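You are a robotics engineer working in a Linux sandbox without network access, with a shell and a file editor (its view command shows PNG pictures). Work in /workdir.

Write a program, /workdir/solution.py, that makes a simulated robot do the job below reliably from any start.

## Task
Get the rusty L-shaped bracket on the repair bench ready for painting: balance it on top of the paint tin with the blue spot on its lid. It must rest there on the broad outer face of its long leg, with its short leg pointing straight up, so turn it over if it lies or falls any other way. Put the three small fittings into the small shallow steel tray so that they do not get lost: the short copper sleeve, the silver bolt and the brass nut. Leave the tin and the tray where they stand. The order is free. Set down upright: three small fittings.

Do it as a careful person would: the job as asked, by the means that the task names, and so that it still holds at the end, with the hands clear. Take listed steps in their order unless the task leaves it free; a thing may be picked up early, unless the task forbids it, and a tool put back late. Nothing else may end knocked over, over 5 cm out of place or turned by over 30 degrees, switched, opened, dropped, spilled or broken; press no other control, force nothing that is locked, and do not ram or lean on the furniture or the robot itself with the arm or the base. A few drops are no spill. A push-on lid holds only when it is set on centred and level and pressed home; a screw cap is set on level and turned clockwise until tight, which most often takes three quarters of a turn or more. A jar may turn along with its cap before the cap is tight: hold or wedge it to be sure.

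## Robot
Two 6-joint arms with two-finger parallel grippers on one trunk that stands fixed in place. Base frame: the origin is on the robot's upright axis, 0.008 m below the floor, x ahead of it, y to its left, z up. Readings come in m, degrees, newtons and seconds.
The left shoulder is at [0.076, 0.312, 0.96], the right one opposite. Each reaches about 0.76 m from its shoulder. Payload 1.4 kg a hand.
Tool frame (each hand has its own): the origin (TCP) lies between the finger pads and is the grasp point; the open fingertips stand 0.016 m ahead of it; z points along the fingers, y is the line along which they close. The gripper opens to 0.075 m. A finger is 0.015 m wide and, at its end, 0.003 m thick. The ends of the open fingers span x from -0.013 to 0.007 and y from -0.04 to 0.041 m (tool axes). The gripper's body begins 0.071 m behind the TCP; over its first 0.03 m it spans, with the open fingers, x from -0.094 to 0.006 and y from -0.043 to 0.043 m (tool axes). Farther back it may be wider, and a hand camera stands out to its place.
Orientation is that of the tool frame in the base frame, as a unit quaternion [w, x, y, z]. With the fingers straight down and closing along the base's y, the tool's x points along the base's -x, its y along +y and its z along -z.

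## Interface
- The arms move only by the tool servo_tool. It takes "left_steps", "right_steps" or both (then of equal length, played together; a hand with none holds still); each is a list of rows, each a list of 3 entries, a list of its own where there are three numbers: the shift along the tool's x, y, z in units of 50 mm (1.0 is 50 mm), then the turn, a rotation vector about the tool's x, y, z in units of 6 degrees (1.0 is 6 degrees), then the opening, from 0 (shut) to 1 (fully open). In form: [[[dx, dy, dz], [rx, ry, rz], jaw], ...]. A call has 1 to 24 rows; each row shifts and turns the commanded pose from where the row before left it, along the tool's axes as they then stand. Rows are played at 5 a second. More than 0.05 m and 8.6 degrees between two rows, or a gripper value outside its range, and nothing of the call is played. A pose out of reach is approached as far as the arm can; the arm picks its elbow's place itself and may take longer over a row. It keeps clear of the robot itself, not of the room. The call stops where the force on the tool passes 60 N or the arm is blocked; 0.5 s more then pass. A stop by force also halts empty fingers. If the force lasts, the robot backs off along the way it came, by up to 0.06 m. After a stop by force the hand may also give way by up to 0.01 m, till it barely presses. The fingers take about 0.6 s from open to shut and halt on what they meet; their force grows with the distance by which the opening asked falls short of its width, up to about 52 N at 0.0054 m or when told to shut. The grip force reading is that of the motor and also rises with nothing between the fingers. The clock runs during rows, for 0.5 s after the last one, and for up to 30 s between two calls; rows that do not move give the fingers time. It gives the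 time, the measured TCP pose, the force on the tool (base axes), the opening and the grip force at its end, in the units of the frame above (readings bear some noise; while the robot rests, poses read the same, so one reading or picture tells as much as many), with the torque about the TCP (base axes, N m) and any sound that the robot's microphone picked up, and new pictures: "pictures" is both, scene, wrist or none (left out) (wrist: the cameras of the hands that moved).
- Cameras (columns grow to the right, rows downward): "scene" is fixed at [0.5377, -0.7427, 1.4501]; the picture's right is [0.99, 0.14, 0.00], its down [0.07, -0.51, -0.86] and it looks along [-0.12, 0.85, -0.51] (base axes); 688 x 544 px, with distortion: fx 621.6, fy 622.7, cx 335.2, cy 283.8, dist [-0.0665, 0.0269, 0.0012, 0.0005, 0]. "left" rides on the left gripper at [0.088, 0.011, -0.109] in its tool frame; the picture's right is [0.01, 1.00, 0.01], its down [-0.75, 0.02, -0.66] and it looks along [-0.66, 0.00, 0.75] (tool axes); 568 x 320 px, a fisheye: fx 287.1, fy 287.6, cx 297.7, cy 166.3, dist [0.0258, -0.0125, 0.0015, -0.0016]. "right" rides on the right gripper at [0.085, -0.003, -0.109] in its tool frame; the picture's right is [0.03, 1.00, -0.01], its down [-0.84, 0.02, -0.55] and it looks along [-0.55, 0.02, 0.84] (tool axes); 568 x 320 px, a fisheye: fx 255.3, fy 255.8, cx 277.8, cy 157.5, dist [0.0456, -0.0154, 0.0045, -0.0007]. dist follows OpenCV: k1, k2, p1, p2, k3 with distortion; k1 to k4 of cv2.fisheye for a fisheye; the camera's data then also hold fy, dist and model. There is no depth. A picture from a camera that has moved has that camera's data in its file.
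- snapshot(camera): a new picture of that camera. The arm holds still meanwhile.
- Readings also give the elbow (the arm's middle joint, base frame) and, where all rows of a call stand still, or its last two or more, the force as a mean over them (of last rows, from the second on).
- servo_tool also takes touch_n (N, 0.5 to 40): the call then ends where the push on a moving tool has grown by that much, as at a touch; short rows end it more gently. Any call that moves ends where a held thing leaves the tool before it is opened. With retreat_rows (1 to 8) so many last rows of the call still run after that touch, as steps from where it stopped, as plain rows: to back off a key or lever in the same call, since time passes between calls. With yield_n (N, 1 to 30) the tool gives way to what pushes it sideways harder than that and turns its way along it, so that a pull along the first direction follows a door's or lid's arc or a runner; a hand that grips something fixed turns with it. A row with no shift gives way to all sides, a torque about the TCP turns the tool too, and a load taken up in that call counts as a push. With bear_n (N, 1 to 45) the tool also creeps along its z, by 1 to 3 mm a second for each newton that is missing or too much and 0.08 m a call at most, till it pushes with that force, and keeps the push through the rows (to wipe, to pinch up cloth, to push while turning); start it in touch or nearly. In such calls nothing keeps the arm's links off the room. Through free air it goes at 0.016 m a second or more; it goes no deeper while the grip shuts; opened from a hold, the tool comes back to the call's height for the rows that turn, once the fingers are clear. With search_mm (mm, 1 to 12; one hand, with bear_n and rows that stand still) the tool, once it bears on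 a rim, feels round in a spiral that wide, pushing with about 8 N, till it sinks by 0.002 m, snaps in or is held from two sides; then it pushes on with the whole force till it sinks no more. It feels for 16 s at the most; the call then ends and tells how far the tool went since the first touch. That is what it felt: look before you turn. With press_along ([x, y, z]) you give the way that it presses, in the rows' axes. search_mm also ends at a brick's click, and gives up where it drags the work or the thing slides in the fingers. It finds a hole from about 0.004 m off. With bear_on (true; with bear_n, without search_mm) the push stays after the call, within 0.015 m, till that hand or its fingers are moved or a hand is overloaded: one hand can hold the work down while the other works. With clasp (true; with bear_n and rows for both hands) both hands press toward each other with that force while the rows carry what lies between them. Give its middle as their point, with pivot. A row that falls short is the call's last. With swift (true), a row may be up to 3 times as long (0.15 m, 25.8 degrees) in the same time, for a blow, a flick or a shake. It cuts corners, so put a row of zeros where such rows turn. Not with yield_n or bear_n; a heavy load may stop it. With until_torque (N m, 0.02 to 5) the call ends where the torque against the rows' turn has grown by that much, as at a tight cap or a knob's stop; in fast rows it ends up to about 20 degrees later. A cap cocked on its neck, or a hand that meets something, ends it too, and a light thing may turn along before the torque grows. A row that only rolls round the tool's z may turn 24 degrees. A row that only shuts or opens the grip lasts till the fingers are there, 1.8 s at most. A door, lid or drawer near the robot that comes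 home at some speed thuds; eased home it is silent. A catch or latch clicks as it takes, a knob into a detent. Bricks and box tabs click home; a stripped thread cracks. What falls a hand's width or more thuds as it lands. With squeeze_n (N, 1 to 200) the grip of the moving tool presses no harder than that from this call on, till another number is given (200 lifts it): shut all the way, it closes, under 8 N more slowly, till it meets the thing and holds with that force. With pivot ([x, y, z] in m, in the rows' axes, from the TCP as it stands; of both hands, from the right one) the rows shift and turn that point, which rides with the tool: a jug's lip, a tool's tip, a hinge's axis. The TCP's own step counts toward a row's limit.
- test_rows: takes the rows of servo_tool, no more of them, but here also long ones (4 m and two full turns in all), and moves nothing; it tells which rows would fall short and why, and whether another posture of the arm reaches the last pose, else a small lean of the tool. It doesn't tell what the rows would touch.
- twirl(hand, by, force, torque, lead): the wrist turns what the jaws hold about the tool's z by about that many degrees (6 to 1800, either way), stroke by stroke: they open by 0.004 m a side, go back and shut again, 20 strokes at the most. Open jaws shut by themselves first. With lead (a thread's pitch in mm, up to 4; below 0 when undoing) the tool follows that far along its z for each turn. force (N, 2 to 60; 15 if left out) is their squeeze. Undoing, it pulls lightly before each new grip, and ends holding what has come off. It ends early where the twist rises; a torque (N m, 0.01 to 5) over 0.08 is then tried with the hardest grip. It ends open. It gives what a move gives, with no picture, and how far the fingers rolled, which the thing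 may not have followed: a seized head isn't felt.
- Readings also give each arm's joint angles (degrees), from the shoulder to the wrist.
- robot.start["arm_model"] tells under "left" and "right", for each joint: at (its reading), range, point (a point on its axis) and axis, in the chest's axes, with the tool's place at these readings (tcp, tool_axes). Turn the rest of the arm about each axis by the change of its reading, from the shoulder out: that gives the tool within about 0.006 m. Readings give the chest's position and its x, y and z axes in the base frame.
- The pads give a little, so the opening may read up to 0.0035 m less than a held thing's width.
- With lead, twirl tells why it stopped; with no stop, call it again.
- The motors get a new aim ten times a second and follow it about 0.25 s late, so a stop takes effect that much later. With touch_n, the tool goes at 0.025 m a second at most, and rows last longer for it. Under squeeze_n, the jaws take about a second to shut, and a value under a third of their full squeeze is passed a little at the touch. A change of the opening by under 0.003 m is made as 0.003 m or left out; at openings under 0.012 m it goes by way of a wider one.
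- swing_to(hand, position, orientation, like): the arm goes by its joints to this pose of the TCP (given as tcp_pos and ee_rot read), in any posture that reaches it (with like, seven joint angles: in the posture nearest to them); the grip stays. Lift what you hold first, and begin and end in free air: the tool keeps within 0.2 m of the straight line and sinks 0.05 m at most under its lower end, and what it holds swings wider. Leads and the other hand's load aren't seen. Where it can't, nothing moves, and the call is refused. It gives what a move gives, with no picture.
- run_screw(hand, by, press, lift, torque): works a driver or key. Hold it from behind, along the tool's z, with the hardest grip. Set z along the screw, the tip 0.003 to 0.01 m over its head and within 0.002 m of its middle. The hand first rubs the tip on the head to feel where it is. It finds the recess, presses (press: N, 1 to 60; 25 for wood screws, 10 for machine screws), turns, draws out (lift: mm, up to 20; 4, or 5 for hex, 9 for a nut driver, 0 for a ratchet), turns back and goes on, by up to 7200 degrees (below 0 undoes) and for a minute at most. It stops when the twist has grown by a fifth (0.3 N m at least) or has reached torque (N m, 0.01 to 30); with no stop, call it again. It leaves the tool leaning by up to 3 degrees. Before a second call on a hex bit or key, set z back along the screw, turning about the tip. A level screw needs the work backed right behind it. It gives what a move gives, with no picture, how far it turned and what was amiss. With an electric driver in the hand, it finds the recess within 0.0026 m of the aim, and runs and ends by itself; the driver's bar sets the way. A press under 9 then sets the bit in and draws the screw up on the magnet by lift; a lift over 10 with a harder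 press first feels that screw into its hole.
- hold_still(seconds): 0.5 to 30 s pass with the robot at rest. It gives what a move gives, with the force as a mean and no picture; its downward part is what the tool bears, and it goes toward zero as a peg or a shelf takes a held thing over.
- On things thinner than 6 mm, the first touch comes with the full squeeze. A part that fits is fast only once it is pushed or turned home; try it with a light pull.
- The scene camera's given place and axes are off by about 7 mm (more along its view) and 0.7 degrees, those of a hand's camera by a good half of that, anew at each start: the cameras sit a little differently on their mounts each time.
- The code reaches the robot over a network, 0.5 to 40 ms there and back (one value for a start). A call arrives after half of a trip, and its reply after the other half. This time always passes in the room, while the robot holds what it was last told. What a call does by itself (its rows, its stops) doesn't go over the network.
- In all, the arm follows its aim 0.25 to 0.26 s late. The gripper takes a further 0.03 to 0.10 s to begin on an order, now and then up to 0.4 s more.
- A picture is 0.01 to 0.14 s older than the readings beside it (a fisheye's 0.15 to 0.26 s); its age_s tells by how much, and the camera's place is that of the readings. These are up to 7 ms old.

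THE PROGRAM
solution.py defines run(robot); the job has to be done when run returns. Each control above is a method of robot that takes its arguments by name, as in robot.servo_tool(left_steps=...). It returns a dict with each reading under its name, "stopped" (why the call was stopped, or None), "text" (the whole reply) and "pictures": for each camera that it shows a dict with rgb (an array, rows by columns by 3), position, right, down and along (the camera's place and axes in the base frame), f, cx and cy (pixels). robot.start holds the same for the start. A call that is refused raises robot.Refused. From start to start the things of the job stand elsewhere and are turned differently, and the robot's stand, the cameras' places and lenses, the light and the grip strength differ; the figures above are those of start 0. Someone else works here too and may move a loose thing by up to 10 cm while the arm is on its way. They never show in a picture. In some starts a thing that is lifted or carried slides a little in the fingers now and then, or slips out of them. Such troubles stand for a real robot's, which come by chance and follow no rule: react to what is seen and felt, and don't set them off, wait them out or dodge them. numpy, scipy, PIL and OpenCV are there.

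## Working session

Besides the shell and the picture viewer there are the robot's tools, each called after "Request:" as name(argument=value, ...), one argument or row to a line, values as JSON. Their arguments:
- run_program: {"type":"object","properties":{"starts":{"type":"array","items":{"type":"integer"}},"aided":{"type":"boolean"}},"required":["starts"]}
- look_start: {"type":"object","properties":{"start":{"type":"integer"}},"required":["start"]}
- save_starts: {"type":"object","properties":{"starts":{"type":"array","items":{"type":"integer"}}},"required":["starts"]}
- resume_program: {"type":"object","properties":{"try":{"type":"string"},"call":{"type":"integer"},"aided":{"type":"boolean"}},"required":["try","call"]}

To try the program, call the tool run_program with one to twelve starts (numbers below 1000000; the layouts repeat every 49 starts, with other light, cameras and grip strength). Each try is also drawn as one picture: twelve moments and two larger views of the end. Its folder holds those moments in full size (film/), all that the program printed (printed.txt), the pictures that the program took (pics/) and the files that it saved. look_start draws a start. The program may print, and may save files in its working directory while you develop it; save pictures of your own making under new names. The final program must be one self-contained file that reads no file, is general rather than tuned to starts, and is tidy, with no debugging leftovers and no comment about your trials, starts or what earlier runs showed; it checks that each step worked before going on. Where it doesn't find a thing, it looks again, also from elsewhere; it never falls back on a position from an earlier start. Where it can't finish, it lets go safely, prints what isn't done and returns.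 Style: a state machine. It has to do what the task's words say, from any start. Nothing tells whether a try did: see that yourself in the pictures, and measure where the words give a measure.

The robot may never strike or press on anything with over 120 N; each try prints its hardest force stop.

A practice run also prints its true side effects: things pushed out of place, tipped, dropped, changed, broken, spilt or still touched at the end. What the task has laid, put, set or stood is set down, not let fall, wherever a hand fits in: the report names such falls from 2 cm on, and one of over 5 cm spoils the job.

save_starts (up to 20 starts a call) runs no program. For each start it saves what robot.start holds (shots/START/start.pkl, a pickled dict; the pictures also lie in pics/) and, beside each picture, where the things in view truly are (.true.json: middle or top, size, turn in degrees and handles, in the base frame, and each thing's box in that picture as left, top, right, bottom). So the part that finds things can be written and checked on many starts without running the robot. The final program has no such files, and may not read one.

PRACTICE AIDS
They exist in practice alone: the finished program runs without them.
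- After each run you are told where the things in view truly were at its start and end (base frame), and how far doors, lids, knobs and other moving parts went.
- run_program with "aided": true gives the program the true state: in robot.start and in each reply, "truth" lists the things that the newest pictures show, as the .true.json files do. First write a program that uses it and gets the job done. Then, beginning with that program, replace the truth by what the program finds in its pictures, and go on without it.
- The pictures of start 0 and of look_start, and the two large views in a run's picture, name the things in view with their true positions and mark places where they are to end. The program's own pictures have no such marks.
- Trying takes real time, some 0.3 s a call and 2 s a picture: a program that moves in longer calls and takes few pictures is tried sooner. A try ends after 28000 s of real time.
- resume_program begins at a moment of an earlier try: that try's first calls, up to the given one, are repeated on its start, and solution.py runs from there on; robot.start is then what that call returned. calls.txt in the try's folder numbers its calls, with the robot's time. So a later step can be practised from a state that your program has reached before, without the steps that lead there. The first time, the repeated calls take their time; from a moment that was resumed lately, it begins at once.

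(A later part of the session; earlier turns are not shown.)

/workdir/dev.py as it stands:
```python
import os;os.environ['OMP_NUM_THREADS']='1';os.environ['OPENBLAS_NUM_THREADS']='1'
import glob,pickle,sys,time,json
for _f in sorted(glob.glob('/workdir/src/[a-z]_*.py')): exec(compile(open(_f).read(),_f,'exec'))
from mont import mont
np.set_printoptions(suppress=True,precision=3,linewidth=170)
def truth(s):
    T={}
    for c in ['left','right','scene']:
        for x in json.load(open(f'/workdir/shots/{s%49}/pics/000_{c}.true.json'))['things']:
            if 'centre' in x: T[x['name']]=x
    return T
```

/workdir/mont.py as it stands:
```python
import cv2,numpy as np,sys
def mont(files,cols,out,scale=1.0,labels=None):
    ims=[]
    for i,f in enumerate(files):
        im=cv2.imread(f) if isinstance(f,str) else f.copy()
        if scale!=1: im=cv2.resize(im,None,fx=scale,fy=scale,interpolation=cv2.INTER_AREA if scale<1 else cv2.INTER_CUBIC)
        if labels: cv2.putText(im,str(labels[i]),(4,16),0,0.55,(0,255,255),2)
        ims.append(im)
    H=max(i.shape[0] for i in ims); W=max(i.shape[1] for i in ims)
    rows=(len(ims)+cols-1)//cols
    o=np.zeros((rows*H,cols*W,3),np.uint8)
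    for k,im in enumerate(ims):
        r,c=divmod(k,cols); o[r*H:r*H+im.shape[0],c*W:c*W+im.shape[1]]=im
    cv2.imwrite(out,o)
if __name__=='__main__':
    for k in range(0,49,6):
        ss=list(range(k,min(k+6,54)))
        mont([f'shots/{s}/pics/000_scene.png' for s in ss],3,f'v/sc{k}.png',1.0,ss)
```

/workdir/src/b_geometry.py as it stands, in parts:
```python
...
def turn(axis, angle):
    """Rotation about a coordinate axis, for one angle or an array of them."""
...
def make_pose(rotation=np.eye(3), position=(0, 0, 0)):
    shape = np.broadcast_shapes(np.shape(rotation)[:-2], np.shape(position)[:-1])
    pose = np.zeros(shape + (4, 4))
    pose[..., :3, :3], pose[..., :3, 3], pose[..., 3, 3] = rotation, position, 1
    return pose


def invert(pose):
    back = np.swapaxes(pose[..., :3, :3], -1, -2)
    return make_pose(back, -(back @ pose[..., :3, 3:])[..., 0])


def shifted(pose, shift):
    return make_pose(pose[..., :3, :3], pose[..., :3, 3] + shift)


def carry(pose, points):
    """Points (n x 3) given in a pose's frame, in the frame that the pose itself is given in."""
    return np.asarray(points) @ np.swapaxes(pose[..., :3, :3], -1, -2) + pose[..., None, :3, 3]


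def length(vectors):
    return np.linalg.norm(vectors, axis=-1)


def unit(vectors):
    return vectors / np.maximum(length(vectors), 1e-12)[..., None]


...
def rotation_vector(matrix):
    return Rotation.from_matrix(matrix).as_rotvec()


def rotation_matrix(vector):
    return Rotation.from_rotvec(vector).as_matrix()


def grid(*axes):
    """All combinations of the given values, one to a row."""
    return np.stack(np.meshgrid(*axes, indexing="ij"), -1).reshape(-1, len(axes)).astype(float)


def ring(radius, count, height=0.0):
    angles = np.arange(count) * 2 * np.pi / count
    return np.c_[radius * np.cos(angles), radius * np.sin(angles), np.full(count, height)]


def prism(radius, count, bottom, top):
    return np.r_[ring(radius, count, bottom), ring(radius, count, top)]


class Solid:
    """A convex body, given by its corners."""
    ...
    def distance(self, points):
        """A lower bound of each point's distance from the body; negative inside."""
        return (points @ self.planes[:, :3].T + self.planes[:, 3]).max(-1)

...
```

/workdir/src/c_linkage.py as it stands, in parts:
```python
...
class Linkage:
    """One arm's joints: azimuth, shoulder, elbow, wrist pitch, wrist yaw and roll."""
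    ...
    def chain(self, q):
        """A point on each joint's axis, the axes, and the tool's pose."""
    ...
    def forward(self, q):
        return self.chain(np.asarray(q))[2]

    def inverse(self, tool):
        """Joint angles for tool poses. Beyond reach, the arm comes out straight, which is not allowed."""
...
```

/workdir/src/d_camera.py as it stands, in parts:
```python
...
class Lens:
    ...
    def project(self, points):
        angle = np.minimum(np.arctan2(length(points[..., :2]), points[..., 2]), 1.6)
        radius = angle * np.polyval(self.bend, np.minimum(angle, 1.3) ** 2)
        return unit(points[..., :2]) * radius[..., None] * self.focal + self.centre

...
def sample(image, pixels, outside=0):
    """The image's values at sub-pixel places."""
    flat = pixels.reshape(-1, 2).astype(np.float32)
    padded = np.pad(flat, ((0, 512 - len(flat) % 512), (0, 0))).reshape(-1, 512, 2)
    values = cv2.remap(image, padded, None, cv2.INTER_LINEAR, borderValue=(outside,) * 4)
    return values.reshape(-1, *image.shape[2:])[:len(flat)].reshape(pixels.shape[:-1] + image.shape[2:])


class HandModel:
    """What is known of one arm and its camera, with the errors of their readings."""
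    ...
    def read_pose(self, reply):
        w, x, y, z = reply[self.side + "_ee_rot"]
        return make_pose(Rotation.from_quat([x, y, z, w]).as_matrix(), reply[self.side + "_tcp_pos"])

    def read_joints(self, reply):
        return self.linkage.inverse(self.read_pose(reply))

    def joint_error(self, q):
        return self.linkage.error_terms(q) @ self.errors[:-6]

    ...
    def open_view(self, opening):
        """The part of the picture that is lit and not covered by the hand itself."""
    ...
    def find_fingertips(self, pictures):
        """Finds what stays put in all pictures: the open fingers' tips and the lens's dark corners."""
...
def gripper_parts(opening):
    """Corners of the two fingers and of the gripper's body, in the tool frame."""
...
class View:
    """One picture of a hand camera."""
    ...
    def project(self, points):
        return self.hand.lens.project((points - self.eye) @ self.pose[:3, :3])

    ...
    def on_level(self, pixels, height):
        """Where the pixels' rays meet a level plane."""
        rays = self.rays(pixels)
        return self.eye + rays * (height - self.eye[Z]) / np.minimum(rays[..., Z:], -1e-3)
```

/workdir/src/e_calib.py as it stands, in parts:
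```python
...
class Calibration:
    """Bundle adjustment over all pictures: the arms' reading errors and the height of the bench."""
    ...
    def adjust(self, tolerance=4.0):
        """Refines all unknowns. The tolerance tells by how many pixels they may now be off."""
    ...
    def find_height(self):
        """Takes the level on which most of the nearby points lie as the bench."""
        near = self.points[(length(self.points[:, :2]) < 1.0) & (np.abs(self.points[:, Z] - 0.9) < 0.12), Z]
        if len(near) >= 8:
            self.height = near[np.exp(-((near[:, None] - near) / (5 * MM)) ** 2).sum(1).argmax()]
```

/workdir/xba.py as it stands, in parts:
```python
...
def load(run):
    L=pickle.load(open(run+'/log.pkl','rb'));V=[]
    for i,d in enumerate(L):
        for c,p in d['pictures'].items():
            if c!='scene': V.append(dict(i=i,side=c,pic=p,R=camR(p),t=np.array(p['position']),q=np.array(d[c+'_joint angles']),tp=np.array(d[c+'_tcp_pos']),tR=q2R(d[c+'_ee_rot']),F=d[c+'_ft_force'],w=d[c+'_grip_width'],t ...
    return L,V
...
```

View /workdir/v/a.png

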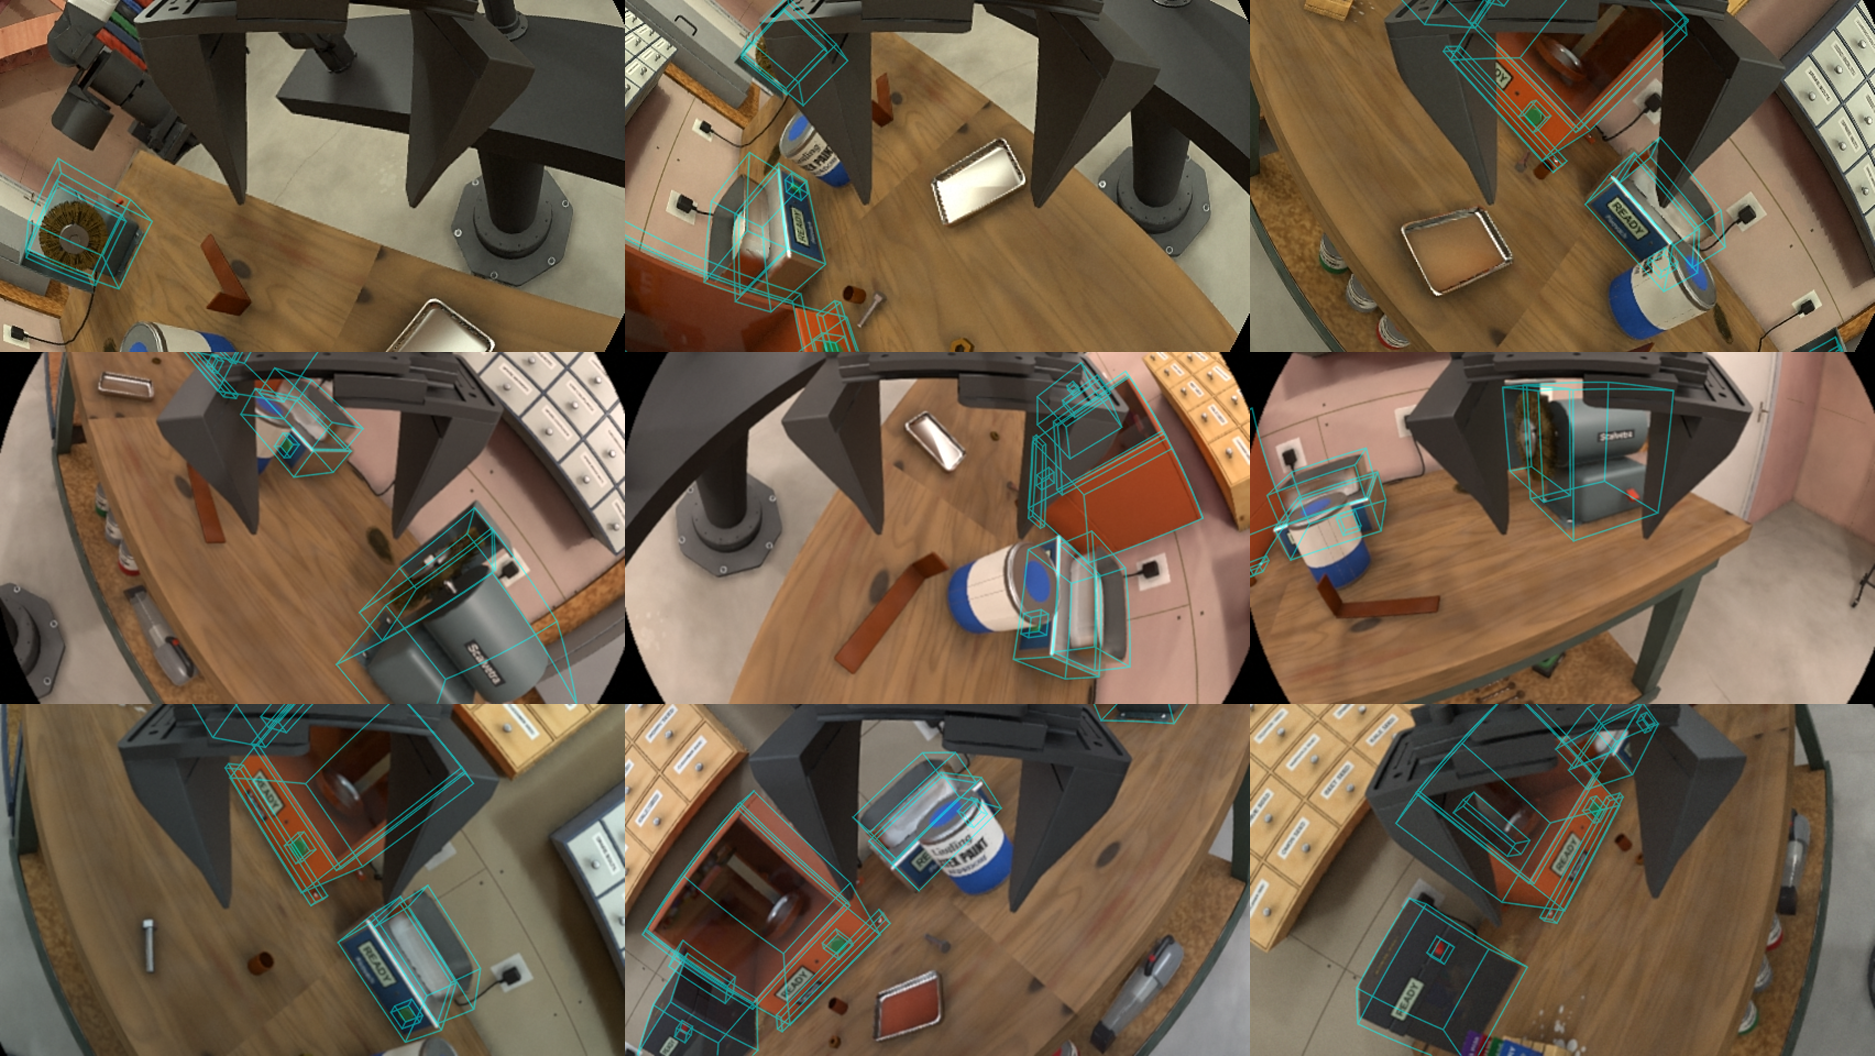

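```bash
cd /workdir/src; cat > f_shapes.py <<'E'
# ------------------------------------------------------------------------------------------ shapes

def box(xs, ys, zs):
    return Solid(grid(xs, ys, zs) * MM)


def rounded_rectangle(long, wide, radius, height):
    arc = ring(radius, 16, height) @ turn(Z, np.pi / 16)
    return arc + np.sign(arc) * [long / 2 - radius, wide / 2 - radius, 0]


@dataclass(frozen=True, eq=False)
class Kind:
    """The shape of a thing in its own frame, in which it stands upright."""

    name: str
    parts: tuple                # convex parts that make up its outline
    downs: tuple = ((0, 0, -1),)  # for each way of resting, the direction that points down
    repeat: float = 2 * np.pi   # the turn about its z after which it looks the same; 0 if it is round
    hollow: tuple = ()          # its walls, if a hand may reach into it

    @cached_property
    def corners(self):
        return np.concatenate([part.corners for part in self.parts])

    @cached_property
    def radius(self):
        return length(self.corners).max()

    @cached_property
    def rests(self):
        """Its pose on a level top, for each way of resting."""
        planes = Solid(self.corners).planes
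        faces = [planes[(planes[:, :3] @ down).argmax()] for down in self.downs]
        axes = [unit(np.cross(face[:3], [0, 0, -1]) + [0, 1e-9, 0]) for face in faces]
        return [make_pose(rotation_matrix(axis * np.arccos(np.clip(-face[Z], -1, 1))), [0, 0, -face[3]])
                for face, axis in zip(faces, axes)]


ALONG_X = turn(Y, -np.pi / 2) @ turn(X, np.pi / 2)
SLEEVE = Kind("copper sleeve", (Solid(prism(12, 20, -12.5, 12.5) * MM),), ((0, 0, -1), (0, -1, 0)), 0)
NUT = Kind("brass nut", (Solid(prism(11.6, 6, -4.8, 4.8) * MM),), ((0, 0, -1), (0, -1, 0)), np.pi / 3)
BOLT = Kind("silver bolt", (Solid(prism(8.6, 6, -27, -20) @ ALONG_X * MM), Solid(prism(5, 16, -20, 27) @ ALONG_X * MM)))
BRACKET = Kind("rusty bracket", (box([-80, 80], [-15, 15], [0, 3]), box([-80, -77], [-15, 15], [0, 60])),
               ((0, 0, -1), (0, -1, 0), (0, 1, 0), (-1, 0, 0), (0.35, 0, 1)))
TIN = Kind("paint tin", (Solid(prism(53, 40, -61, 61) * MM),), repeat=0)
TRAY = Kind("steel tray", (Solid(np.r_[rounded_rectangle(104, 70, 9, 0), rounded_rectangle(111, 77, 12, 13.5)] * MM),),
            repeat=np.pi,
            hollow=(box([-55, -49], [-38, 38], [0, 13.5]), box([49, 55], [-38, 38], [0, 13.5]),
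                    box([-55, 55], [-38, -32], [0, 13.5]), box([-55, 55], [32, 38], [0, 13.5])))
CARDS = Kind("card stand", (Solid(prism(75, 16, 0, 32) * MM), Solid(prism(60, 16, 0, 100) * MM)), repeat=0)
FITTINGS = (BOLT, NUT, SLEEVE)
TRAY_FLOOR = 4 * MM

# The machines that are fixed to the bench, in the bench's frame: its origin lies under the paint shaker's
# green button, x points into the shaker and y along the bench.
MACHINES = Kind("machines", (
    box([5, 270], [-60, 201], [0, 322]), box([-8, 10], [-68, 201], [88, 322]),      # shaker and its door
    box([8, 50], [-87, 228], [0, 12]), box([-46, 0], [165, 191], [150, 260]),       # its feet and handle
    box([-10, 10], [-20, 20], [30, 70]),                                            # its button
    box([25, 200], [322, 535], [0, 212]), box([3, 30], [353, 387], [143, 172]),     # shredder and switch
    box([16, 180], [-385, -165], [0, 75]), box([25, 170], [-375, -175], [70, 140]),  # cleaner and basket
    box([-2, 20], [-350, -310], [20, 60]),                                          # its button
    box([-187, -20], [-705, -655], [67, 235]), box([-205, -20], [-890, -695], [0, 235]),  # wire wheel
    box([130, 400], [-1500, 1500], [380, 1000]), box([270, 400], [-1500, 1500], [0, 1000]),  # drawers, wall
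    box([-360, 300], [700, 1500], [0, 300])))                                       # the next table's jars
BENCH_TOP = box([-345, 120], [-1020, 660], [-1000, 1000])


@dataclass(frozen=True, eq=False)
class Thing:
    kind: Kind
    pose: np.ndarray
    size: float = 1.0
    score: float = 0.0

    @property
    def position(self):
        return self.pose[:3, 3]

    @property
    def rest(self):
        """The number of the way of resting that its pose is nearest to."""
        return int(np.argmax([rest[Z, :3] @ self.pose[Z, :3] for rest in self.kind.rests]))

    def outward(self, points):
        return carry(self.pose, np.multiply(points, self.size))

    def inward(self, points):
        return (points - self.position) @ self.pose[:3, :3] / self.size

    def hides(self, eye, points):
        return np.any([part.hides(self.inward(eye), self.inward(points)) for part in self.kind.parts], 0)

    def gap(self, centres, radii, most=40 * MM):
        """Its least distance from each set of balls, as far as that is under the given one."""
        local = self.inward(centres).astype(np.float32)
        radii = np.broadcast_to(radii, local.shape[:-1])
        least = np.full(radii.shape, most)
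        low, high = local.min(-2), local.max(-2)
        for part in self.kind.hollow or self.kind.parts:
            near = np.maximum(low - part.high, part.low - high).max(-1) < most + radii.max()
            least[near] = np.minimum(least[near], part.distance(local[near]) * self.size - radii[near])
        return least.min(-1)
E
cat > h_motion.py <<'E'
# ------------------------------------------------------------------------------------------ motion

class Trouble(Exception):
    """A step did not go as planned."""


def finger_balls():
    """Small balls over both faces of one finger. They grow towards the root, to leave a margin there."""
    stations = gripper_parts(0)[0].reshape(-1, 4, 3)[::-1]
    balls = []
    for z in np.array([16, 12, 7, 1, -6, -14, -23, -33, -45, -58, -71]) * MM:
        front, back, thick = (np.interp(z, stations[:, 0, Z], stations[:, k, axis]) for k, axis in ((0, X), (2, X), (1, Y)))
        radius = (16 * MM - z) * 0.06
        count = int(np.ceil((front - back) / (5 * MM + 2 * radius))) + 1
        balls.append(grid(np.linspace(back, front, count), [radius / 2, thick], [z], [radius]))
    return np.concatenate(balls)


FINGER_BALLS = finger_balls()
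PALM_BALLS = np.r_[grid(np.linspace(-88, -2, 5), np.linspace(-38, 38, 5), [-83], [19]), grid([-84], [0], [-104], [20]),
                   grid([-44], [0], np.linspace(-112, -190, 4), [38])] * MM


class Arm:
    """Moves one arm. Its poses and joint angles are the true ones, with the reading errors taken out."""

    def __init__(self, robot, side):
        self.robot = robot
        self.side = side
        self.reply = robot.start
        self.hand = HandModel(side, robot.start)
        self.linkage = self.hand.linkage
        self.aim = self.hand.read_pose(robot.start)
        self.aim_is_exact = False
        self.jaws = FULL_OPENING
        self.slack = np.zeros(6)
        self.load = None

    @property
    def joints(self):
        read = self.hand.read_joints(self.reply)
        return read + self.hand.joint_error(read) + self.slack

    @property
    def pose(self):
        return self.linkage.forward(self.joints)

    @property
    def opening(self):
        return self.reply[self.side + "_grip_width"]

    def as_read(self, joints):
        return joints - self.hand.joint_error(joints) - self.slack

    def margin(self, joints):
        """How far the joints are from their limits; a straight arm counts as out of reach."""
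        read = joints - self.hand.joint_error(self.hand.read_joints(self.reply))
        return np.minimum(self.linkage.margin(read), joints[..., 2] - Linkage.LOWEST[2])

    def posture(self, azimuth, radius, height, pitch, roll=0.0, yaw=0.0):
        """The tool's pose at a place given about the shoulder, leaning outward by the pitch."""
        heading = turn(Z, azimuth)
        position = heading[..., X] * np.expand_dims(radius, -1) + self.linkage.base
        position[..., Z] = height
        return make_pose(heading @ turn(Y, np.pi - pitch) @ turn(X, yaw) @ turn(Z, roll), position)

    def balls(self, joints, opening):
        """Centres and radii of balls that fill the hand and the arm."""
        points, axes, tool = self.linkage.chain(joints)
        finger = FINGER_BALLS + [0, opening / 2, 0, 0]
        camera = carry(self.hand.mount, [[0, 0, -12 * MM]])[0]
        stalk = np.linspace([-0.02, 0, -0.118, 0.011], [*camera, 0.011], 8)
        local = np.r_[finger, finger * [1, -1, 1, 1], PALM_BALLS, stalk, [[*camera, 0.021]]]
        shoulder, elbow, pitch, yaw = (points[..., j, :] for j in (1, 2, 3, 4))
        motors = np.stack([yaw - 0.045 * axes[..., 4, :], yaw - 0.072 * axes[..., 4, :], pitch], -2)
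        links = [np.linspace(start, end, 6, axis=-2) for start, end in ((elbow, pitch), (shoulder, elbow))]
        centres = np.concatenate([carry(tool, local[:, :3]), motors, *links], -2)
        return centres, np.r_[local[:, 3], np.full(15, 0.048)]

    def call(self, control, **arguments):
        self.reply = getattr(self.robot, control)(**arguments)
        if self.reply["stopped"] or "out of reach" in self.reply["text"]:
            self.aim, self.aim_is_exact = self.hand.read_pose(self.reply), False
            raise Trouble(f"the {self.side} arm stopped: {self.reply['stopped'] or 'out of reach'}")

    def play(self, aims, **options):
        """Sends the commanded pose through the given poses, one row each."""
        steps = invert(np.array([self.aim, *aims[:-1]])) @ aims
        rows = [[(step[:3, 3] / 0.05).tolist(), (rotation_vector(step[:3, :3]) / (6 * DEG)).tolist(),
                 float(self.jaws / FULL_OPENING)] for step in steps]
        for first in range(0, len(rows), 24):
            self.call("servo_tool", **{self.side + "_steps": rows[first:first + 24]}, **options)
        self.aim = aims[-1]

    def anchor_aim(self):
        """Names the commanded pose outright, since rows only add to it. For free air only."""
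        q = self.linkage.inverse(self.aim) / DEG
        sign = -1 if self.side == "left" else 1
        self.call("swing_to", hand=self.side, position=self.aim[:3, 3].tolist(),
                  orientation=np.roll(Rotation.from_matrix(self.aim[:3, :3]).as_quat(), 1).tolist(),
                  like=np.r_[sign * q[0], q[1], 0, q[2], q[3], 90 + sign * q[4], sign * q[5]].tolist())
        self.aim_is_exact = True

    def follow(self, route, pace=1.0):
        """Moves through the given joint angles, starting and ending gently."""
        corners = [self.linkage.inverse(self.aim), *np.clip(self.as_read(np.array(route)), Linkage.LOWEST - DEG, Linkage.HIGHEST + DEG)]
        fine = np.concatenate([np.linspace(a, b, 12) for a, b in zip(corners, corners[1:])])
        poses = self.linkage.forward(fine)
        steps = invert(poses[:-1]) @ poses[1:]
        effort = np.maximum(length(steps[:, :3, 3]) / 0.045, length(rotation_vector(steps[:, :3, :3])) / (8 * DEG))
        effort = np.r_[0, np.cumsum(effort + 1e-9)]
        time = np.linspace(0, 1, int(1.35 * effort[-1] / pace) + 3)[1:]
        progress = effort[-1] * (time - 0.33 * np.sin(2 * np.pi * time) / (2 * np.pi))
        self.play(self.linkage.forward(np.stack([np.interp(progress, effort, q) for q in fine.T], -1)))

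    def set_jaws(self, opening, **options):
        self.jaws = float(np.clip(opening, 0, FULL_OPENING))
        self.play([self.aim] * 3, **options)

    def picture(self):
        self.play([self.aim] * 2, pictures="wrist")
        return View(self.hand, self.reply)
E
cat > i_world.py <<'E'
# ------------------------------------------------------------------------------------------- world

class World:
    """What is known of the bench and the things on it, and how to move and look among them."""

    def __init__(self, robot):
        self.arms = [Arm(robot, side) for side in ("left", "right")]
        self.calibration = Calibration([arm.hand for arm in self.arms])
        self.views = self.calibration.views
        self.things = {}
        self.random = np.random.default_rng(0)

    @property
    def height(self):
        return self.calibration.height

    def other(self, arm):
        return self.arms[1 - self.arms.index(arm)]

    def gaps(self, arm, joints, opening, load=None, things=None):
        """For each set of joint angles: the least distance from the things, and that from the bench top."""
        centres, radii = arm.balls(joints, opening)
        if load is not None:
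            skin = load.outward(load.kind.skin)
            centres = np.concatenate([carry(arm.linkage.forward(joints), skin), centres], -2)
            radii = np.r_[np.zeros(len(skin)), radii]
        things = self.things.values() if things is None else things
        theirs, their_radii = self.other(arm).balls(self.other(arm).joints, FULL_OPENING)
        some = slice(None, None, -7)
        apart = length(centres[:, some, None] - theirs[some]) - radii[some, None] - their_radii[some] - 0.04
        own_base = length(centres[:, :-15, :2] - arm.linkage.base[:2]) - radii[:-15] - 0.075
        gaps = [thing.gap(centres, radii) for thing in things] + [apart.min((1, 2)), own_base.min(1)]
        return np.min(gaps, 0), (centres[..., Z] - radii).min(-1) - self.height

    def route(self, arm, goal):
        """A clear way to the goal: straight, or by way of places above and nearer to the shoulder."""
        def lifted(joints, up, back):
            pose = shifted(arm.linkage.forward(joints), turn(Z, joints[0]) @ [-back, 0, up])
            error = joints - arm.as_read(joints)
            return np.clip(arm.linkage.inverse(pose), Linkage.LOWEST + error, Linkage.HIGHEST + error)

        start = arm.joints
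        opening = max(arm.opening, arm.jaws)
        ends = np.minimum(*self.gaps(arm, np.array([start, goal]), opening, arm.load))
        detours = grid([0, 0.04, 0.09, 0.15, 0.22], [0, 0.07, 0.16, 0.28])
        for leave, arrive in sorted(itertools.product(detours, repeat=2), key=lambda pair: np.sum(pair)):
            corners = [start, lifted(start, *leave), lifted(goal, *arrive), goal]
            path = np.concatenate([np.linspace(a, b, 2 + int(np.abs((b - a) * [1, 1, 1, 0.5, 0.5, 0.4]).max() / (2 * DEG)))
                                   for a, b in zip(corners, corners[1:])])
            from_ends = length(arm.linkage.forward(path)[:, None, :3, 3] - arm.linkage.forward([start, goal])[:, :3, 3])
            needed = np.minimum((ends - 2 * MM + 0.15 * from_ends).min(1), 20 * MM)
            if all((np.minimum(*self.gaps(arm, path[k::4], opening, arm.load)) >= needed[k::4]).all() for k in range(4)):
                return corners[1:]
        return None

    def travel(self, arm, goal):
        route = self.route(arm, goal)
        if route is None:
            raise Trouble(f"no clear way for the {arm.side} arm")
        arm.follow(route, pace=1.0 if arm.load is None else 0.7)
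        if not arm.aim_is_exact:
            arm.anchor_aim()

    def home(self, arm):
        outward = 35 * DEG * np.sign(arm.linkage.base[Y])
        return arm.linkage.inverse(arm.posture(outward, 0.28, 1.11, 28 * DEG))

    def park(self, arm):
        if np.abs(arm.joints - self.home(arm)).max() > 5 * DEG:
            self.travel(arm, self.home(arm))

    def photograph(self, arm):
        view = arm.picture()
        self.calibration.add(view)
        if self.height is not None:
            self.calibration.adjust()
        return view

    def sweep(self, azimuths):
        """Pictures from well above the bench and close to the shoulders, where nothing can be in the way."""
        for arm in self.arms:
            side = np.sign(arm.linkage.base[Y])
            middle = np.median(azimuths)
            for azimuth, roll in [(middle - 10, 75), (middle - 10, -75)] + [(azimuth, 0) for azimuth in azimuths]:
                pose = arm.posture(side * azimuth * DEG, 0.29, 1.12, 32 * DEG, side * roll * DEG)
                arm.follow([arm.linkage.inverse(pose)])
                self.photograph(arm)
            arm.follow([self.home(arm)])

    def sharpness(self, hand, cameras, opening, points, hidden_by):
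        """How finely cameras at the given poses show the points from above, in pixels a millimetre."""
        sight = points - cameras[:, None, :3, 3]
        pixels = hand.lens.project(sight @ cameras[:, :3, :3])
        clear = cv2.erode(hand.open_view(opening), np.ones((21, 21), np.uint8), borderValue=0)
        fine = sample(clear, pixels) * np.sqrt(np.maximum(-unit(sight)[..., Z], 0)) * 0.27 / np.maximum(length(sight), 0.15)
        for k, camera in enumerate(cameras):
            for thing in hidden_by:
                fine[k] *= ~thing.hides(camera[:3, 3], points)
        return fine

    def look(self, points, earlier=(), arms=None, lowest=0.04):
        """Takes the picture that adds most to what the earlier views show of the points."""
        screens = [self.things[kind] for kind in (MACHINES, TIN) if kind in self.things]
        known = [(self.sharpness(view.hand, view.pose[None], view.opening, points, screens)[0], unit(points - view.eye))
                 for view in earlier]

        def gain(arm, joints, hidden_by):
            cameras = arm.linkage.forward(joints) @ arm.hand.mount
            directions = unit(points - cameras[:, None, :3, 3])
            before = sum(fine ** 2 * (0.3 + np.exp(8 * ((directions * old).sum(-1) - 1))) for fine, old in known)
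            fine = self.sharpness(arm.hand, cameras, arm.opening, points, hidden_by)
            return np.log1p(fine ** 2 / (0.1 + before)).mean(1) / (1 + 0.06 * length(joints - arm.joints))

        choices = []
        for arm in arms or self.arms:
            targets = self.random.choice(points, 1500) - arm.linkage.base
            aside, short, height, pitch, roll, yaw = self.random.uniform(
                [-25 * DEG, -0.03, lowest, -5 * DEG, -112 * DEG, -25 * DEG],
                [25 * DEG, 0.32, lowest + 0.12, 60 * DEG, 112 * DEG, 25 * DEG], (len(targets), 6)).T
            joints = arm.linkage.inverse(arm.posture(np.arctan2(targets[:, Y], targets[:, X]) + aside,
                                                     length(targets[:, :2]) - short, self.height + height, pitch, roll, yaw))
            joints = joints[arm.margin(joints) > 2 * DEG]
            joints = joints[np.argsort(-gain(arm, joints, []))[:150]]
            joints = joints[np.minimum(*self.gaps(arm, joints, arm.opening, arm.load)) > 25 * MM][:25]
            choices += zip(gain(arm, joints, screens), [arm] * len(joints), joints)
        for worth, arm, joints in sorted(choices, key=lambda choice: -choice[0])[:5]:
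            if worth > 0:
                self.park(self.other(arm))
                if self.route(arm, joints) is not None:
                    self.travel(arm, joints)
                    return self.photograph(arm)
        return None
E
cat > g_vision.py <<'E'
# ------------------------------------------------------------------------------------------ vision

def ramp(value, low, high):
    return np.clip((value - low) / (high - low), 0, 1)


def paints(rgb):
    """How clearly each pixel shows one of the strong paints: orange or red, green, and blue."""
    red, green, blue = np.moveaxis(np.log(rgb.astype(np.float32) + 12), -1, 0)
    return np.stack([ramp(red - green, 0.45, 0.65), ramp(green - np.maximum(red, blue - 0.15), 0.12, 0.35),
                     ramp(blue - red, 0.3, 0.6)], -1)


def locate_machines(views, height):
    """Finds the bench's frame by the shaker's orange front and the machines' coloured buttons."""
    def spot(centre, radius):
        return np.r_[ring(radius, 10), ring(radius / 2, 5)][:, ::-1] + centre

    front = np.r_[grid([6], np.linspace(-52, 194, 12), [6, 80]), grid([6], [-52, -25, 25, 170, 194], [25, 45, 65])]
    marks = [(front, 0, 2), (spot([0, 0, 50], 13), 1, 2), (spot([9, -330, 40], 13), 1, 1),
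             (spot([18, 370, 158], 6), 0, 1), (spot([-190, -832, 45], 6), 0, 1)]
    maps = [paints(view.rgb) * view.hand.open_view(view.opening)[..., None] for view in views]

    def frames(places):
        return make_pose(turn(Z, places[:, 2]), np.c_[places[:, :2], np.full(len(places), height)])

    def support(places):
        seen = [sum(sample(painted, view.project(carry(frames(places), points * MM)))[..., paint].mean(1)
                    for view, painted in zip(views, maps)) for points, paint, _ in marks]
        return sum(weight * np.log(0.3 + amount) for amount, (_, _, weight) in zip(seen, marks)), np.array(seen)

    guesses = []
    for view, painted in zip(views, maps):
        _, _, stats, middles = cv2.connectedComponentsWithStats((painted[..., 1] > 0.5).astype(np.uint8))
        framed = sample(cv2.blur(painted[..., 0], (31, 31)), middles) > 0.25
        for button in view.on_level(middles[1:][(framed & (stats[:, 4] > 15))[1:]], height + 0.05):
            guesses.append(grid(button[:1], button[1:2], np.arange(-120, 120, 2) * DEG))
    if not guesses:
        return None
    guesses = np.concatenate(guesses)
    best = guesses[support(guesses)[0].argmax()]
    for step in (8, 5, 3, 2, 1, 0.5):
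        guesses = best + grid(*[np.arange(-3, 4)] * 3) * [MM, MM, 0.2 * DEG] * step
        total, seen = support(guesses)
        best, seen = guesses[total.argmax()], seen[:, total.argmax()]
    convincing = min(seen[:2]) > 1 and seen[2:].sum() > 0.7
    return Thing(MACHINES, frames(best[None])[0], score=seen) if convincing else None
E
cd ..; cat > devtail.py <<'E'


# ---- development recorder
import pickle as _pk, time as _tm, traceback as _tb
class _Rec:
    def __init__(s, r): s._r = r; s.start = r.start; s.Refused = r.Refused; s.log = [("start", {}, dict(r.start))]
    def __getattr__(s, n):
        def f(**k):
            o = getattr(s._r, n)(**k); s.log.append((n, k, dict(o))); return o
        return f
_run = run
_NOTES = []
def note(*a): _NOTES.append(f"[{len(_REC.log) - 1}] " + " ".join(str(x) for x in a))
def run(robot):
    global _REC
    np.set_printoptions(suppress=True, precision=3, linewidth=200)
    _REC = _Rec(robot); t = _tm.process_time()
    try: _run(_REC)
    except Exception: print(_tb.format_exc()[-700:])
    finally:
        note("cpu", round(_tm.process_time() - t))
        _pk.dump(_REC.log, open("log.pkl", "wb")); open("notes.txt", "w").write("\n".join(_NOTES) + "\n")
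E
cat > x2.py <<'E'
def run(robot):
    W = World(robot)
    for arm in W.arms:
        up = shifted(arm.pose, [0, 0, max(0, 1.02 - arm.pose[Z, 3])])
        arm.follow([arm.linkage.inverse(p) for p in np.linspace(arm.pose, up, 4)] + [W.home(arm)])
        arm.anchor_aim()
    for azimuths in ([-35, 0, 30], [-70, 60, 85]):
        W.sweep(azimuths)
        for arm in W.arms: arm.hand.find_fingertips([v.rgb for v in W.views if v.hand is arm.hand])
        W.calibration.adjust(30); W.calibration.find_height()
        if W.height is None: continue
        W.calibration.adjust(6)
        M = locate_machines(W.views, W.height)
        note('h', W.height, len(W.calibration.points), M and (M.position, M.score))
        if M: break
    W.things[MACHINES] = M
    area = M.outward(grid(np.arange(-.33, .03, .07), np.arange(-.66, .5, .07), [0.005]))
    area = area[M.gap(area[:, None], np.zeros(1)) > 0]
    for k in range(8): W.look(area, W.views, arms=[W.arms[k // 4]], lowest=0.17)
    for arm in W.arms: arm.hand.find_fingertips([v.rgb for v in W.views if v.hand is arm.hand])
    W.calibration.adjust(6)
    M = W.things[MACHINES] = locate_machines(W.views, W.height)
    note('h', W.height, len(W.calibration.points), M.position, M.score)
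    T = {t['name']: t for _, _, r in robot.log for t in r.get('truth', []) if 'centre' in t}
    names = {BOLT: 'large bolt', NUT: 'large brass nut', SLEEVE: 'large coupling', TRAY: 'drip tray', BRACKET: 'rusty bracket', TIN: 'bedroom paint tin', CARDS: 'card stand'}
    for k, n in names.items():
        W.things[k] = Thing(k, make_pose(turn(Z, T[n]['yaw'] * DEG), T[n]['centre'][:2] + [W.height]) @ k.rests[0])
    for k in (BOLT, NUT, SLEEVE, TRAY, BRACKET, TIN):
        seen = []
        pts = W.things[k].outward(k.corners)
        if k is TIN: pts = pts[40:] + [0, 0, .003]
        for i in range(2 if k in FITTINGS else 1):
            v = W.look(pts, seen); seen += [v] if v else []
            note(k.name, len(W.views) - 1)
E
cat > build.py <<'E'
import glob,sys,re
parts=[open(f).read() for f in sorted(glob.glob('src/[a-z]_*.py'))]
mode=sys.argv[1] if len(sys.argv)>1 else 'dev'
if mode.endswith('.py'): parts.append(open(mode).read())
t='\n\n'.join(parts)
if mode=='final': t=re.sub(r'(?m)^ *note\(.*\n','',t)
else: t+=open('devtail.py').read()
open('solution.py','w').write(t);print(t.count('\n'),'lines')
E
python build.py x2.py; df -h . | tail -1
```

```text
944 lines
/dev/vda        252G  2.1G   80G   3% /
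```

Request:
run_program(
  starts=[0,8],
  aided=true,
)

```text
start 0: the program ran to its end; ended at 61 s after 28 calls; force stops 0; side effects: none; picture: runs/009_start0/film.png
truly, at the start (base frame, m): rusty bracket middle [0.501, -0.231, 0.938], turned -104.0 degrees; bedroom paint tin middle [0.621, -0.143, 0.969], turned 164.0 degrees; large bolt middle [0.654, 0.139, 0.914], turned 21.0 degrees; drip tray top [0.45, 0.078, 0.912], turned -11.0 degrees; large brass nut middle [0.559, 0.24, 0.913], turned 140.0 degrees; large coupling middle [0.669, 0.108, 0.92], turned -108.0 degrees; expired card middle [0.481, 0.535, 0.961], turned -31.0 degrees; expired card middle [0.493, 0.556, 0.961], turned -31.0 degrees; expired card middle [0.506, 0.577, 0.961], turned -31.0 degrees; card stand middle [0.501, 0.569, 0.923], turned -31.0 degrees; expired card middle [0.522, 0.603, 0.961], turned -31.0 degrees; drip tray middle [0.45, 0.078, 0.915], turned -11.0 degrees; wire wheel middle [0.638, -0.505, 1.058], turned to 0.0 degrees (shut 0.0, open 360.0); wire wheel switch middle [0.562, -0.657, 0.953], turned to -0.0 degrees (shut 0.0, open 50.0)
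truly, at the end (base frame, m): rusty bracket middle [0.501, -0.231, 0.938], turned -104.0 degrees; bedroom paint tin middle [0.621, -0.143, 0.969], turned 164.0 degrees; large bolt middle [0.654, 0.139, 0.914], turned 21.0 degrees; drip tray top [0.45, 0.078, 0.912], turned -11.0 degrees; large brass nut middle [0.559, 0.24, 0.913], turned 140.0 degrees; large coupling middle [0.669, 0.108, 0.92], turned -108.0 degrees; expired card middle [0.481, 0.535, 0.961], turned -31.0 degrees; expired card middle [0.493, 0.556, 0.961], turned -31.0 degrees; expired card middle [0.506, 0.577, 0.961], turned -31.0 degrees; card stand middle [0.501, 0.569, 0.923], turned -31.0 degrees; expired card middle [0.522, 0.603, 0.961], turned -31.0 degrees; wire wheel middle [0.638, -0.505, 1.058], turned to 0.0 degrees (shut 0.0, open 360.0); wire wheel switch middle [0.562, -0.657, 0.953], turned to -0.0 degrees (shut 0.0, open 50.0); shredder switch middle [0.688, 0.556, 1.066], turned to 0.0 degrees (shut 0.0, open 50.0); paint shaker door middle [0.686, 0.259, 1.113], turned to 0.0 degrees (shut 0.0, open 110.0)
truly, parts that move: wire wheel turns from 0 (shut) to 360 (open) degrees: 0 at the start, 0 to 0 on the way, 0 at the end; wire wheel switch turns from 0 (shut) to 50 (open) degrees: -0 at the start, -0 to -0 on the way, -0 at the end; shredder switch turns from 0 (shut) to 50 (open) degrees: 0 at the start, 0 to 0 on the way, 0 at the end; paint shaker door turns from 0 (shut) to 110 (open) degrees: 0 at the start, 0 to 0 on the way, 0 at the end; paint shaker start button slides from 0 (shut) to 4 (open) mm: -0 at the start, -0 to -0 on the way, -0 at the end; ultrasonic cleaner start button slides from 0 (shut) to 4 (open) mm: -0 at the start, -0 to -0 on the way, -0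 at the end

start 8: the program ran to its end; ended at 127 s after 54 calls; force stops 0; side effects: none; picture: runs/009_start8/film.png
truly, at the start (base frame, m): rusty bracket middle [0.054, -0.798, 0.935], turned 82.0 degrees; bedroom paint tin middle [0.25, -0.752, 0.966], turned -142.0 degrees; large bolt middle [0.447, -0.631, 0.911], turned -157.0 degrees; drip tray top [0.276, -0.554, 0.909], turned 24.0 degrees; large brass nut middle [0.474, -0.345, 0.91], turned -95.0 degrees; large coupling middle [0.493, -0.596, 0.917], turned 89.0 degrees; drip tray middle [0.276, -0.554, 0.912], turned 24.0 degrees; expired card middle [0.649, -0.281, 0.958], turned -94.0 degrees; expired card middle [0.674, -0.282, 0.958], turned -94.0 degrees; card stand middle [0.689, -0.284, 0.92], turned -94.0 degrees; expired card middle [0.698, -0.284, 0.958], turned -94.0 degrees; expired card middle [0.729, -0.287, 0.958], turned -94.0 degrees
truly, at the end (base frame, m): rusty bracket middle [0.054, -0.798, 0.935], turned 82.0 degrees; bedroom paint tin middle [0.25, -0.752, 0.966], turned -142.0 degrees; large bolt middle [0.447, -0.631, 0.911], turned -157.0 degrees; drip tray top [0.276, -0.554, 0.909], turned 24.0 degrees; large brass nut middle [0.474, -0.345, 0.91], turned -95.0 degrees; large coupling middle [0.493, -0.596, 0.917], turned 89.0 degrees; drip tray middle [0.276, -0.554, 0.912], turned 24.0 degrees; paint shaker door middle [0.51, -0.612, 1.11], turned to 0.0 degrees (shut 0.0, open 110.0); paint shaker start button middle [0.455, -0.662, 0.955], slid to -0.0 (shut 0.0, open 0.004); paint shaker clamp middle [0.586, -0.705, 1.185], slid to 0.0 (shut 0.0, open 0.036); expired card middle [0.649, -0.281, 0.958], turned -94.0 degrees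; paint shaker cradle middle [0.622, -0.746, 1.068], turned to 0.0 degrees (shut -12.0, open 12.0)
truly, parts that move: paint shaker door turns from 0 (shut) to 110 (open) degrees: 0 at the start, 0 to 0 on the way, 0 at the end; paint shaker start button slides from 0 (shut) to 4 (open) mm: -0 at the start, -0 to -0 on the way, -0 at the end; paint shaker clamp slides from 0 (shut) to 36 (open) mm: 0 at the start, 0 to 0 on the way, 0 at the end; paint shaker cradle turns from -12 (shut) to 12 (open) degrees: 0 at the start, 0 to 0 on the way, 0 at the end; shredder switch turns from 0 (shut) to 50 (open) degrees: 0 at the start, 0 to 0 on the way, 0 at the end; ultrasonic cleaner start button slides from 0 (shut) to 4 (open) mm: -0 at the start, -0 to -0 on the way, -0 at the end
^^^^^^^^^^^^^^^^^
  File "solution.py", line 786, in gaps
    gaps = [thing.gap(centres, radii) for thing in things] + [apart.min((1, 2)), own_base.min(1)]
            ~~~~~~~~~^^^^^^^^^^^^^^^^
  File "solution.py", line 577, in gap
    near = np.maximum(low - part.high, part.low - high).max(-1) < most + radii.max()
                                                                         ~~~~~~~~~^^
    return umr_maximum(a, axis, None, out, keepdims, initial, where)
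ValueError: zero-size array to reduction operation maximum which has no identity
```

```bash
cd /workdir; cat runs/009_start0/printed.txt | tail -8; cat runs/009_start*/notes.txt; cat >> dev.py <<'E'
def note(*a): print(*a)
def loadlog(r): return pickle.load(open(glob.glob(f'/workdir/runs/{r}/log.pkl')[-1],'rb'))
def pics(r,sel=None,cols=4,scale=.85,out='v/a.png'):
    ims=[];lb=[];k=0
    for i,(n,a,d) in enumerate(loadlog(r)):
        for c,p in d['pictures'].items():
            if i:
                if sel is None or k in sel: ims.append(p['rgb'][::-1,::-1,::-1] if c!='scene' else p['rgb'][...,::-1]);lb.append(f'{k}:{i}{c[0]}')
                k+=1
    mont(ims,cols,out,scale,lb)
E
python -c "
from dev import *
pics('009_start8',cols=5,scale=.65)"
```

```text
[28] h 0.9007480179686712 47 (array([0.69 , 0.194, 0.901]), array([6.739, 5.463, 1.432, 3.841, 3.068], dtype=float32))
[28] h 0.9006763819823733 47 [0.69  0.194 0.901] [6.738 5.472 1.42  3.874 3.071]
[28] silver bolt 9
[28] silver bolt 9
[28] brass nut 9
[28] brass nut 9
[28] copper sleeve 9
[28] copper sleeve 9
[28] steel tray 9
[28] rusty bracket 9
[28] paint tin 9
[28] cpu 6
[54] h 0.8955895446980172 56 (array([ 0.47 , -0.654,  0.896]), array([6.629, 6.563, 1.363, 2.131, 0.22 ], dtype=float32))
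[54] h 0.8956133965753205 56 [ 0.47  -0.654  0.896] [6.628 6.552 1.365 2.128 0.221]
[54] silver bolt 19
[54] silver bolt 19
[54] brass nut 19
[54] brass nut 19
[54] copper sleeve 19
[54] copper sleeve 19
[54] steel tray 19
[54] cpu 10
```

View /workdir/v/a.png

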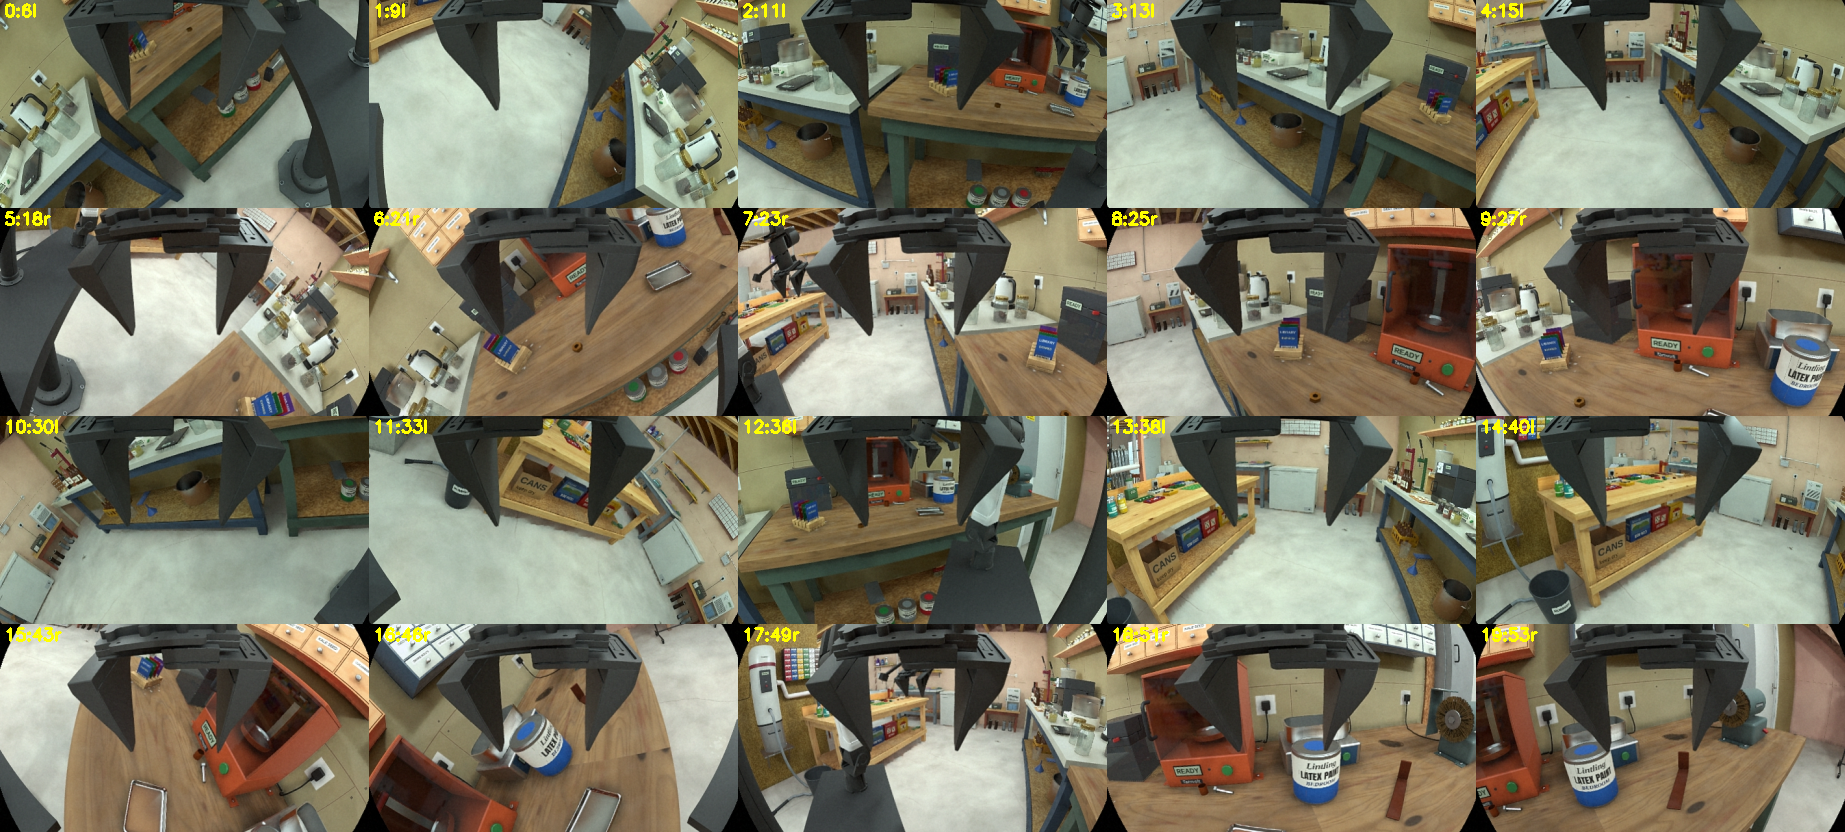

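```bash
cd /workdir; python - <<'E'
import re
p='src/h_motion.py';t=open(p).read()
t=t.replace("((elbow, pitch), (shoulder, elbow))","((elbow, pitch), ((shoulder + elbow) / 2, elbow))")
open(p,'w').write(t)
p='src/f_shapes.py';t=open(p).read()
t=t.replace("most + radii.max()","most + radii.max(-1)")
open(p,'w').write(t)
E
cat >> dev.py <<'E'
class End(BaseException): pass
class Replay:
    class Refused(Exception): pass
    def __init__(s,r,stop=None): s.all=loadlog(r);s.start=s.all[0][2];s.i=0;s.stop=stop or len(s.all)-1
    @property
    def log(s): return s.all[:s.i+1]
    def __getattr__(s,n):
        def f(**k):
            if s.i>=s.stop: raise End()
            s.i+=1;return s.all[s.i][2]
        return f
E
cat > t0.py <<'E'
from dev import *
exec(open('x2.py').read())
import traceback
try: run(Replay('009_start0'))
except End: print(traceback.format_exc()[:600])
E
time python t0.py; python build.py x2.py
```

```text
h 0.9007480179686712 47 (array([0.69 , 0.194, 0.901]), array([6.739, 5.463, 1.432, 3.841, 3.068], dtype=float32))
Traceback (most recent call last):
  File "/workdir/t0.py", line 4, in <module>
    try: run(Replay('009_start0'))
         ~~~^^^^^^^^^^^^^^^^^^^^^^
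  File "<string>", line 19, in run
  File "/workdir/src/i_world.py", line 130, in look
    self.travel(arm, joints)
    ~~~~~~~~~~~^^^^^^^^^^^^^
  File "/workdir/src/i_world.py", line 60, in travel
    arm.follow(route, pace=1.0 if arm.load is None else 0.7)
    ~~~~~~~~~~^^^^^^^^^^^^^^^^^^^^^^^^^^^^^^^^^^^^^^^^^^^^^^
  File "/workdir/src/h_motion.py", line 114, in follow
    self.play(self.linkage.forward(np.stack([np.interp(progress, effort, q)
944 lines
real	0m3.969s
user	0m3.976s
sys	0m0.171s
```

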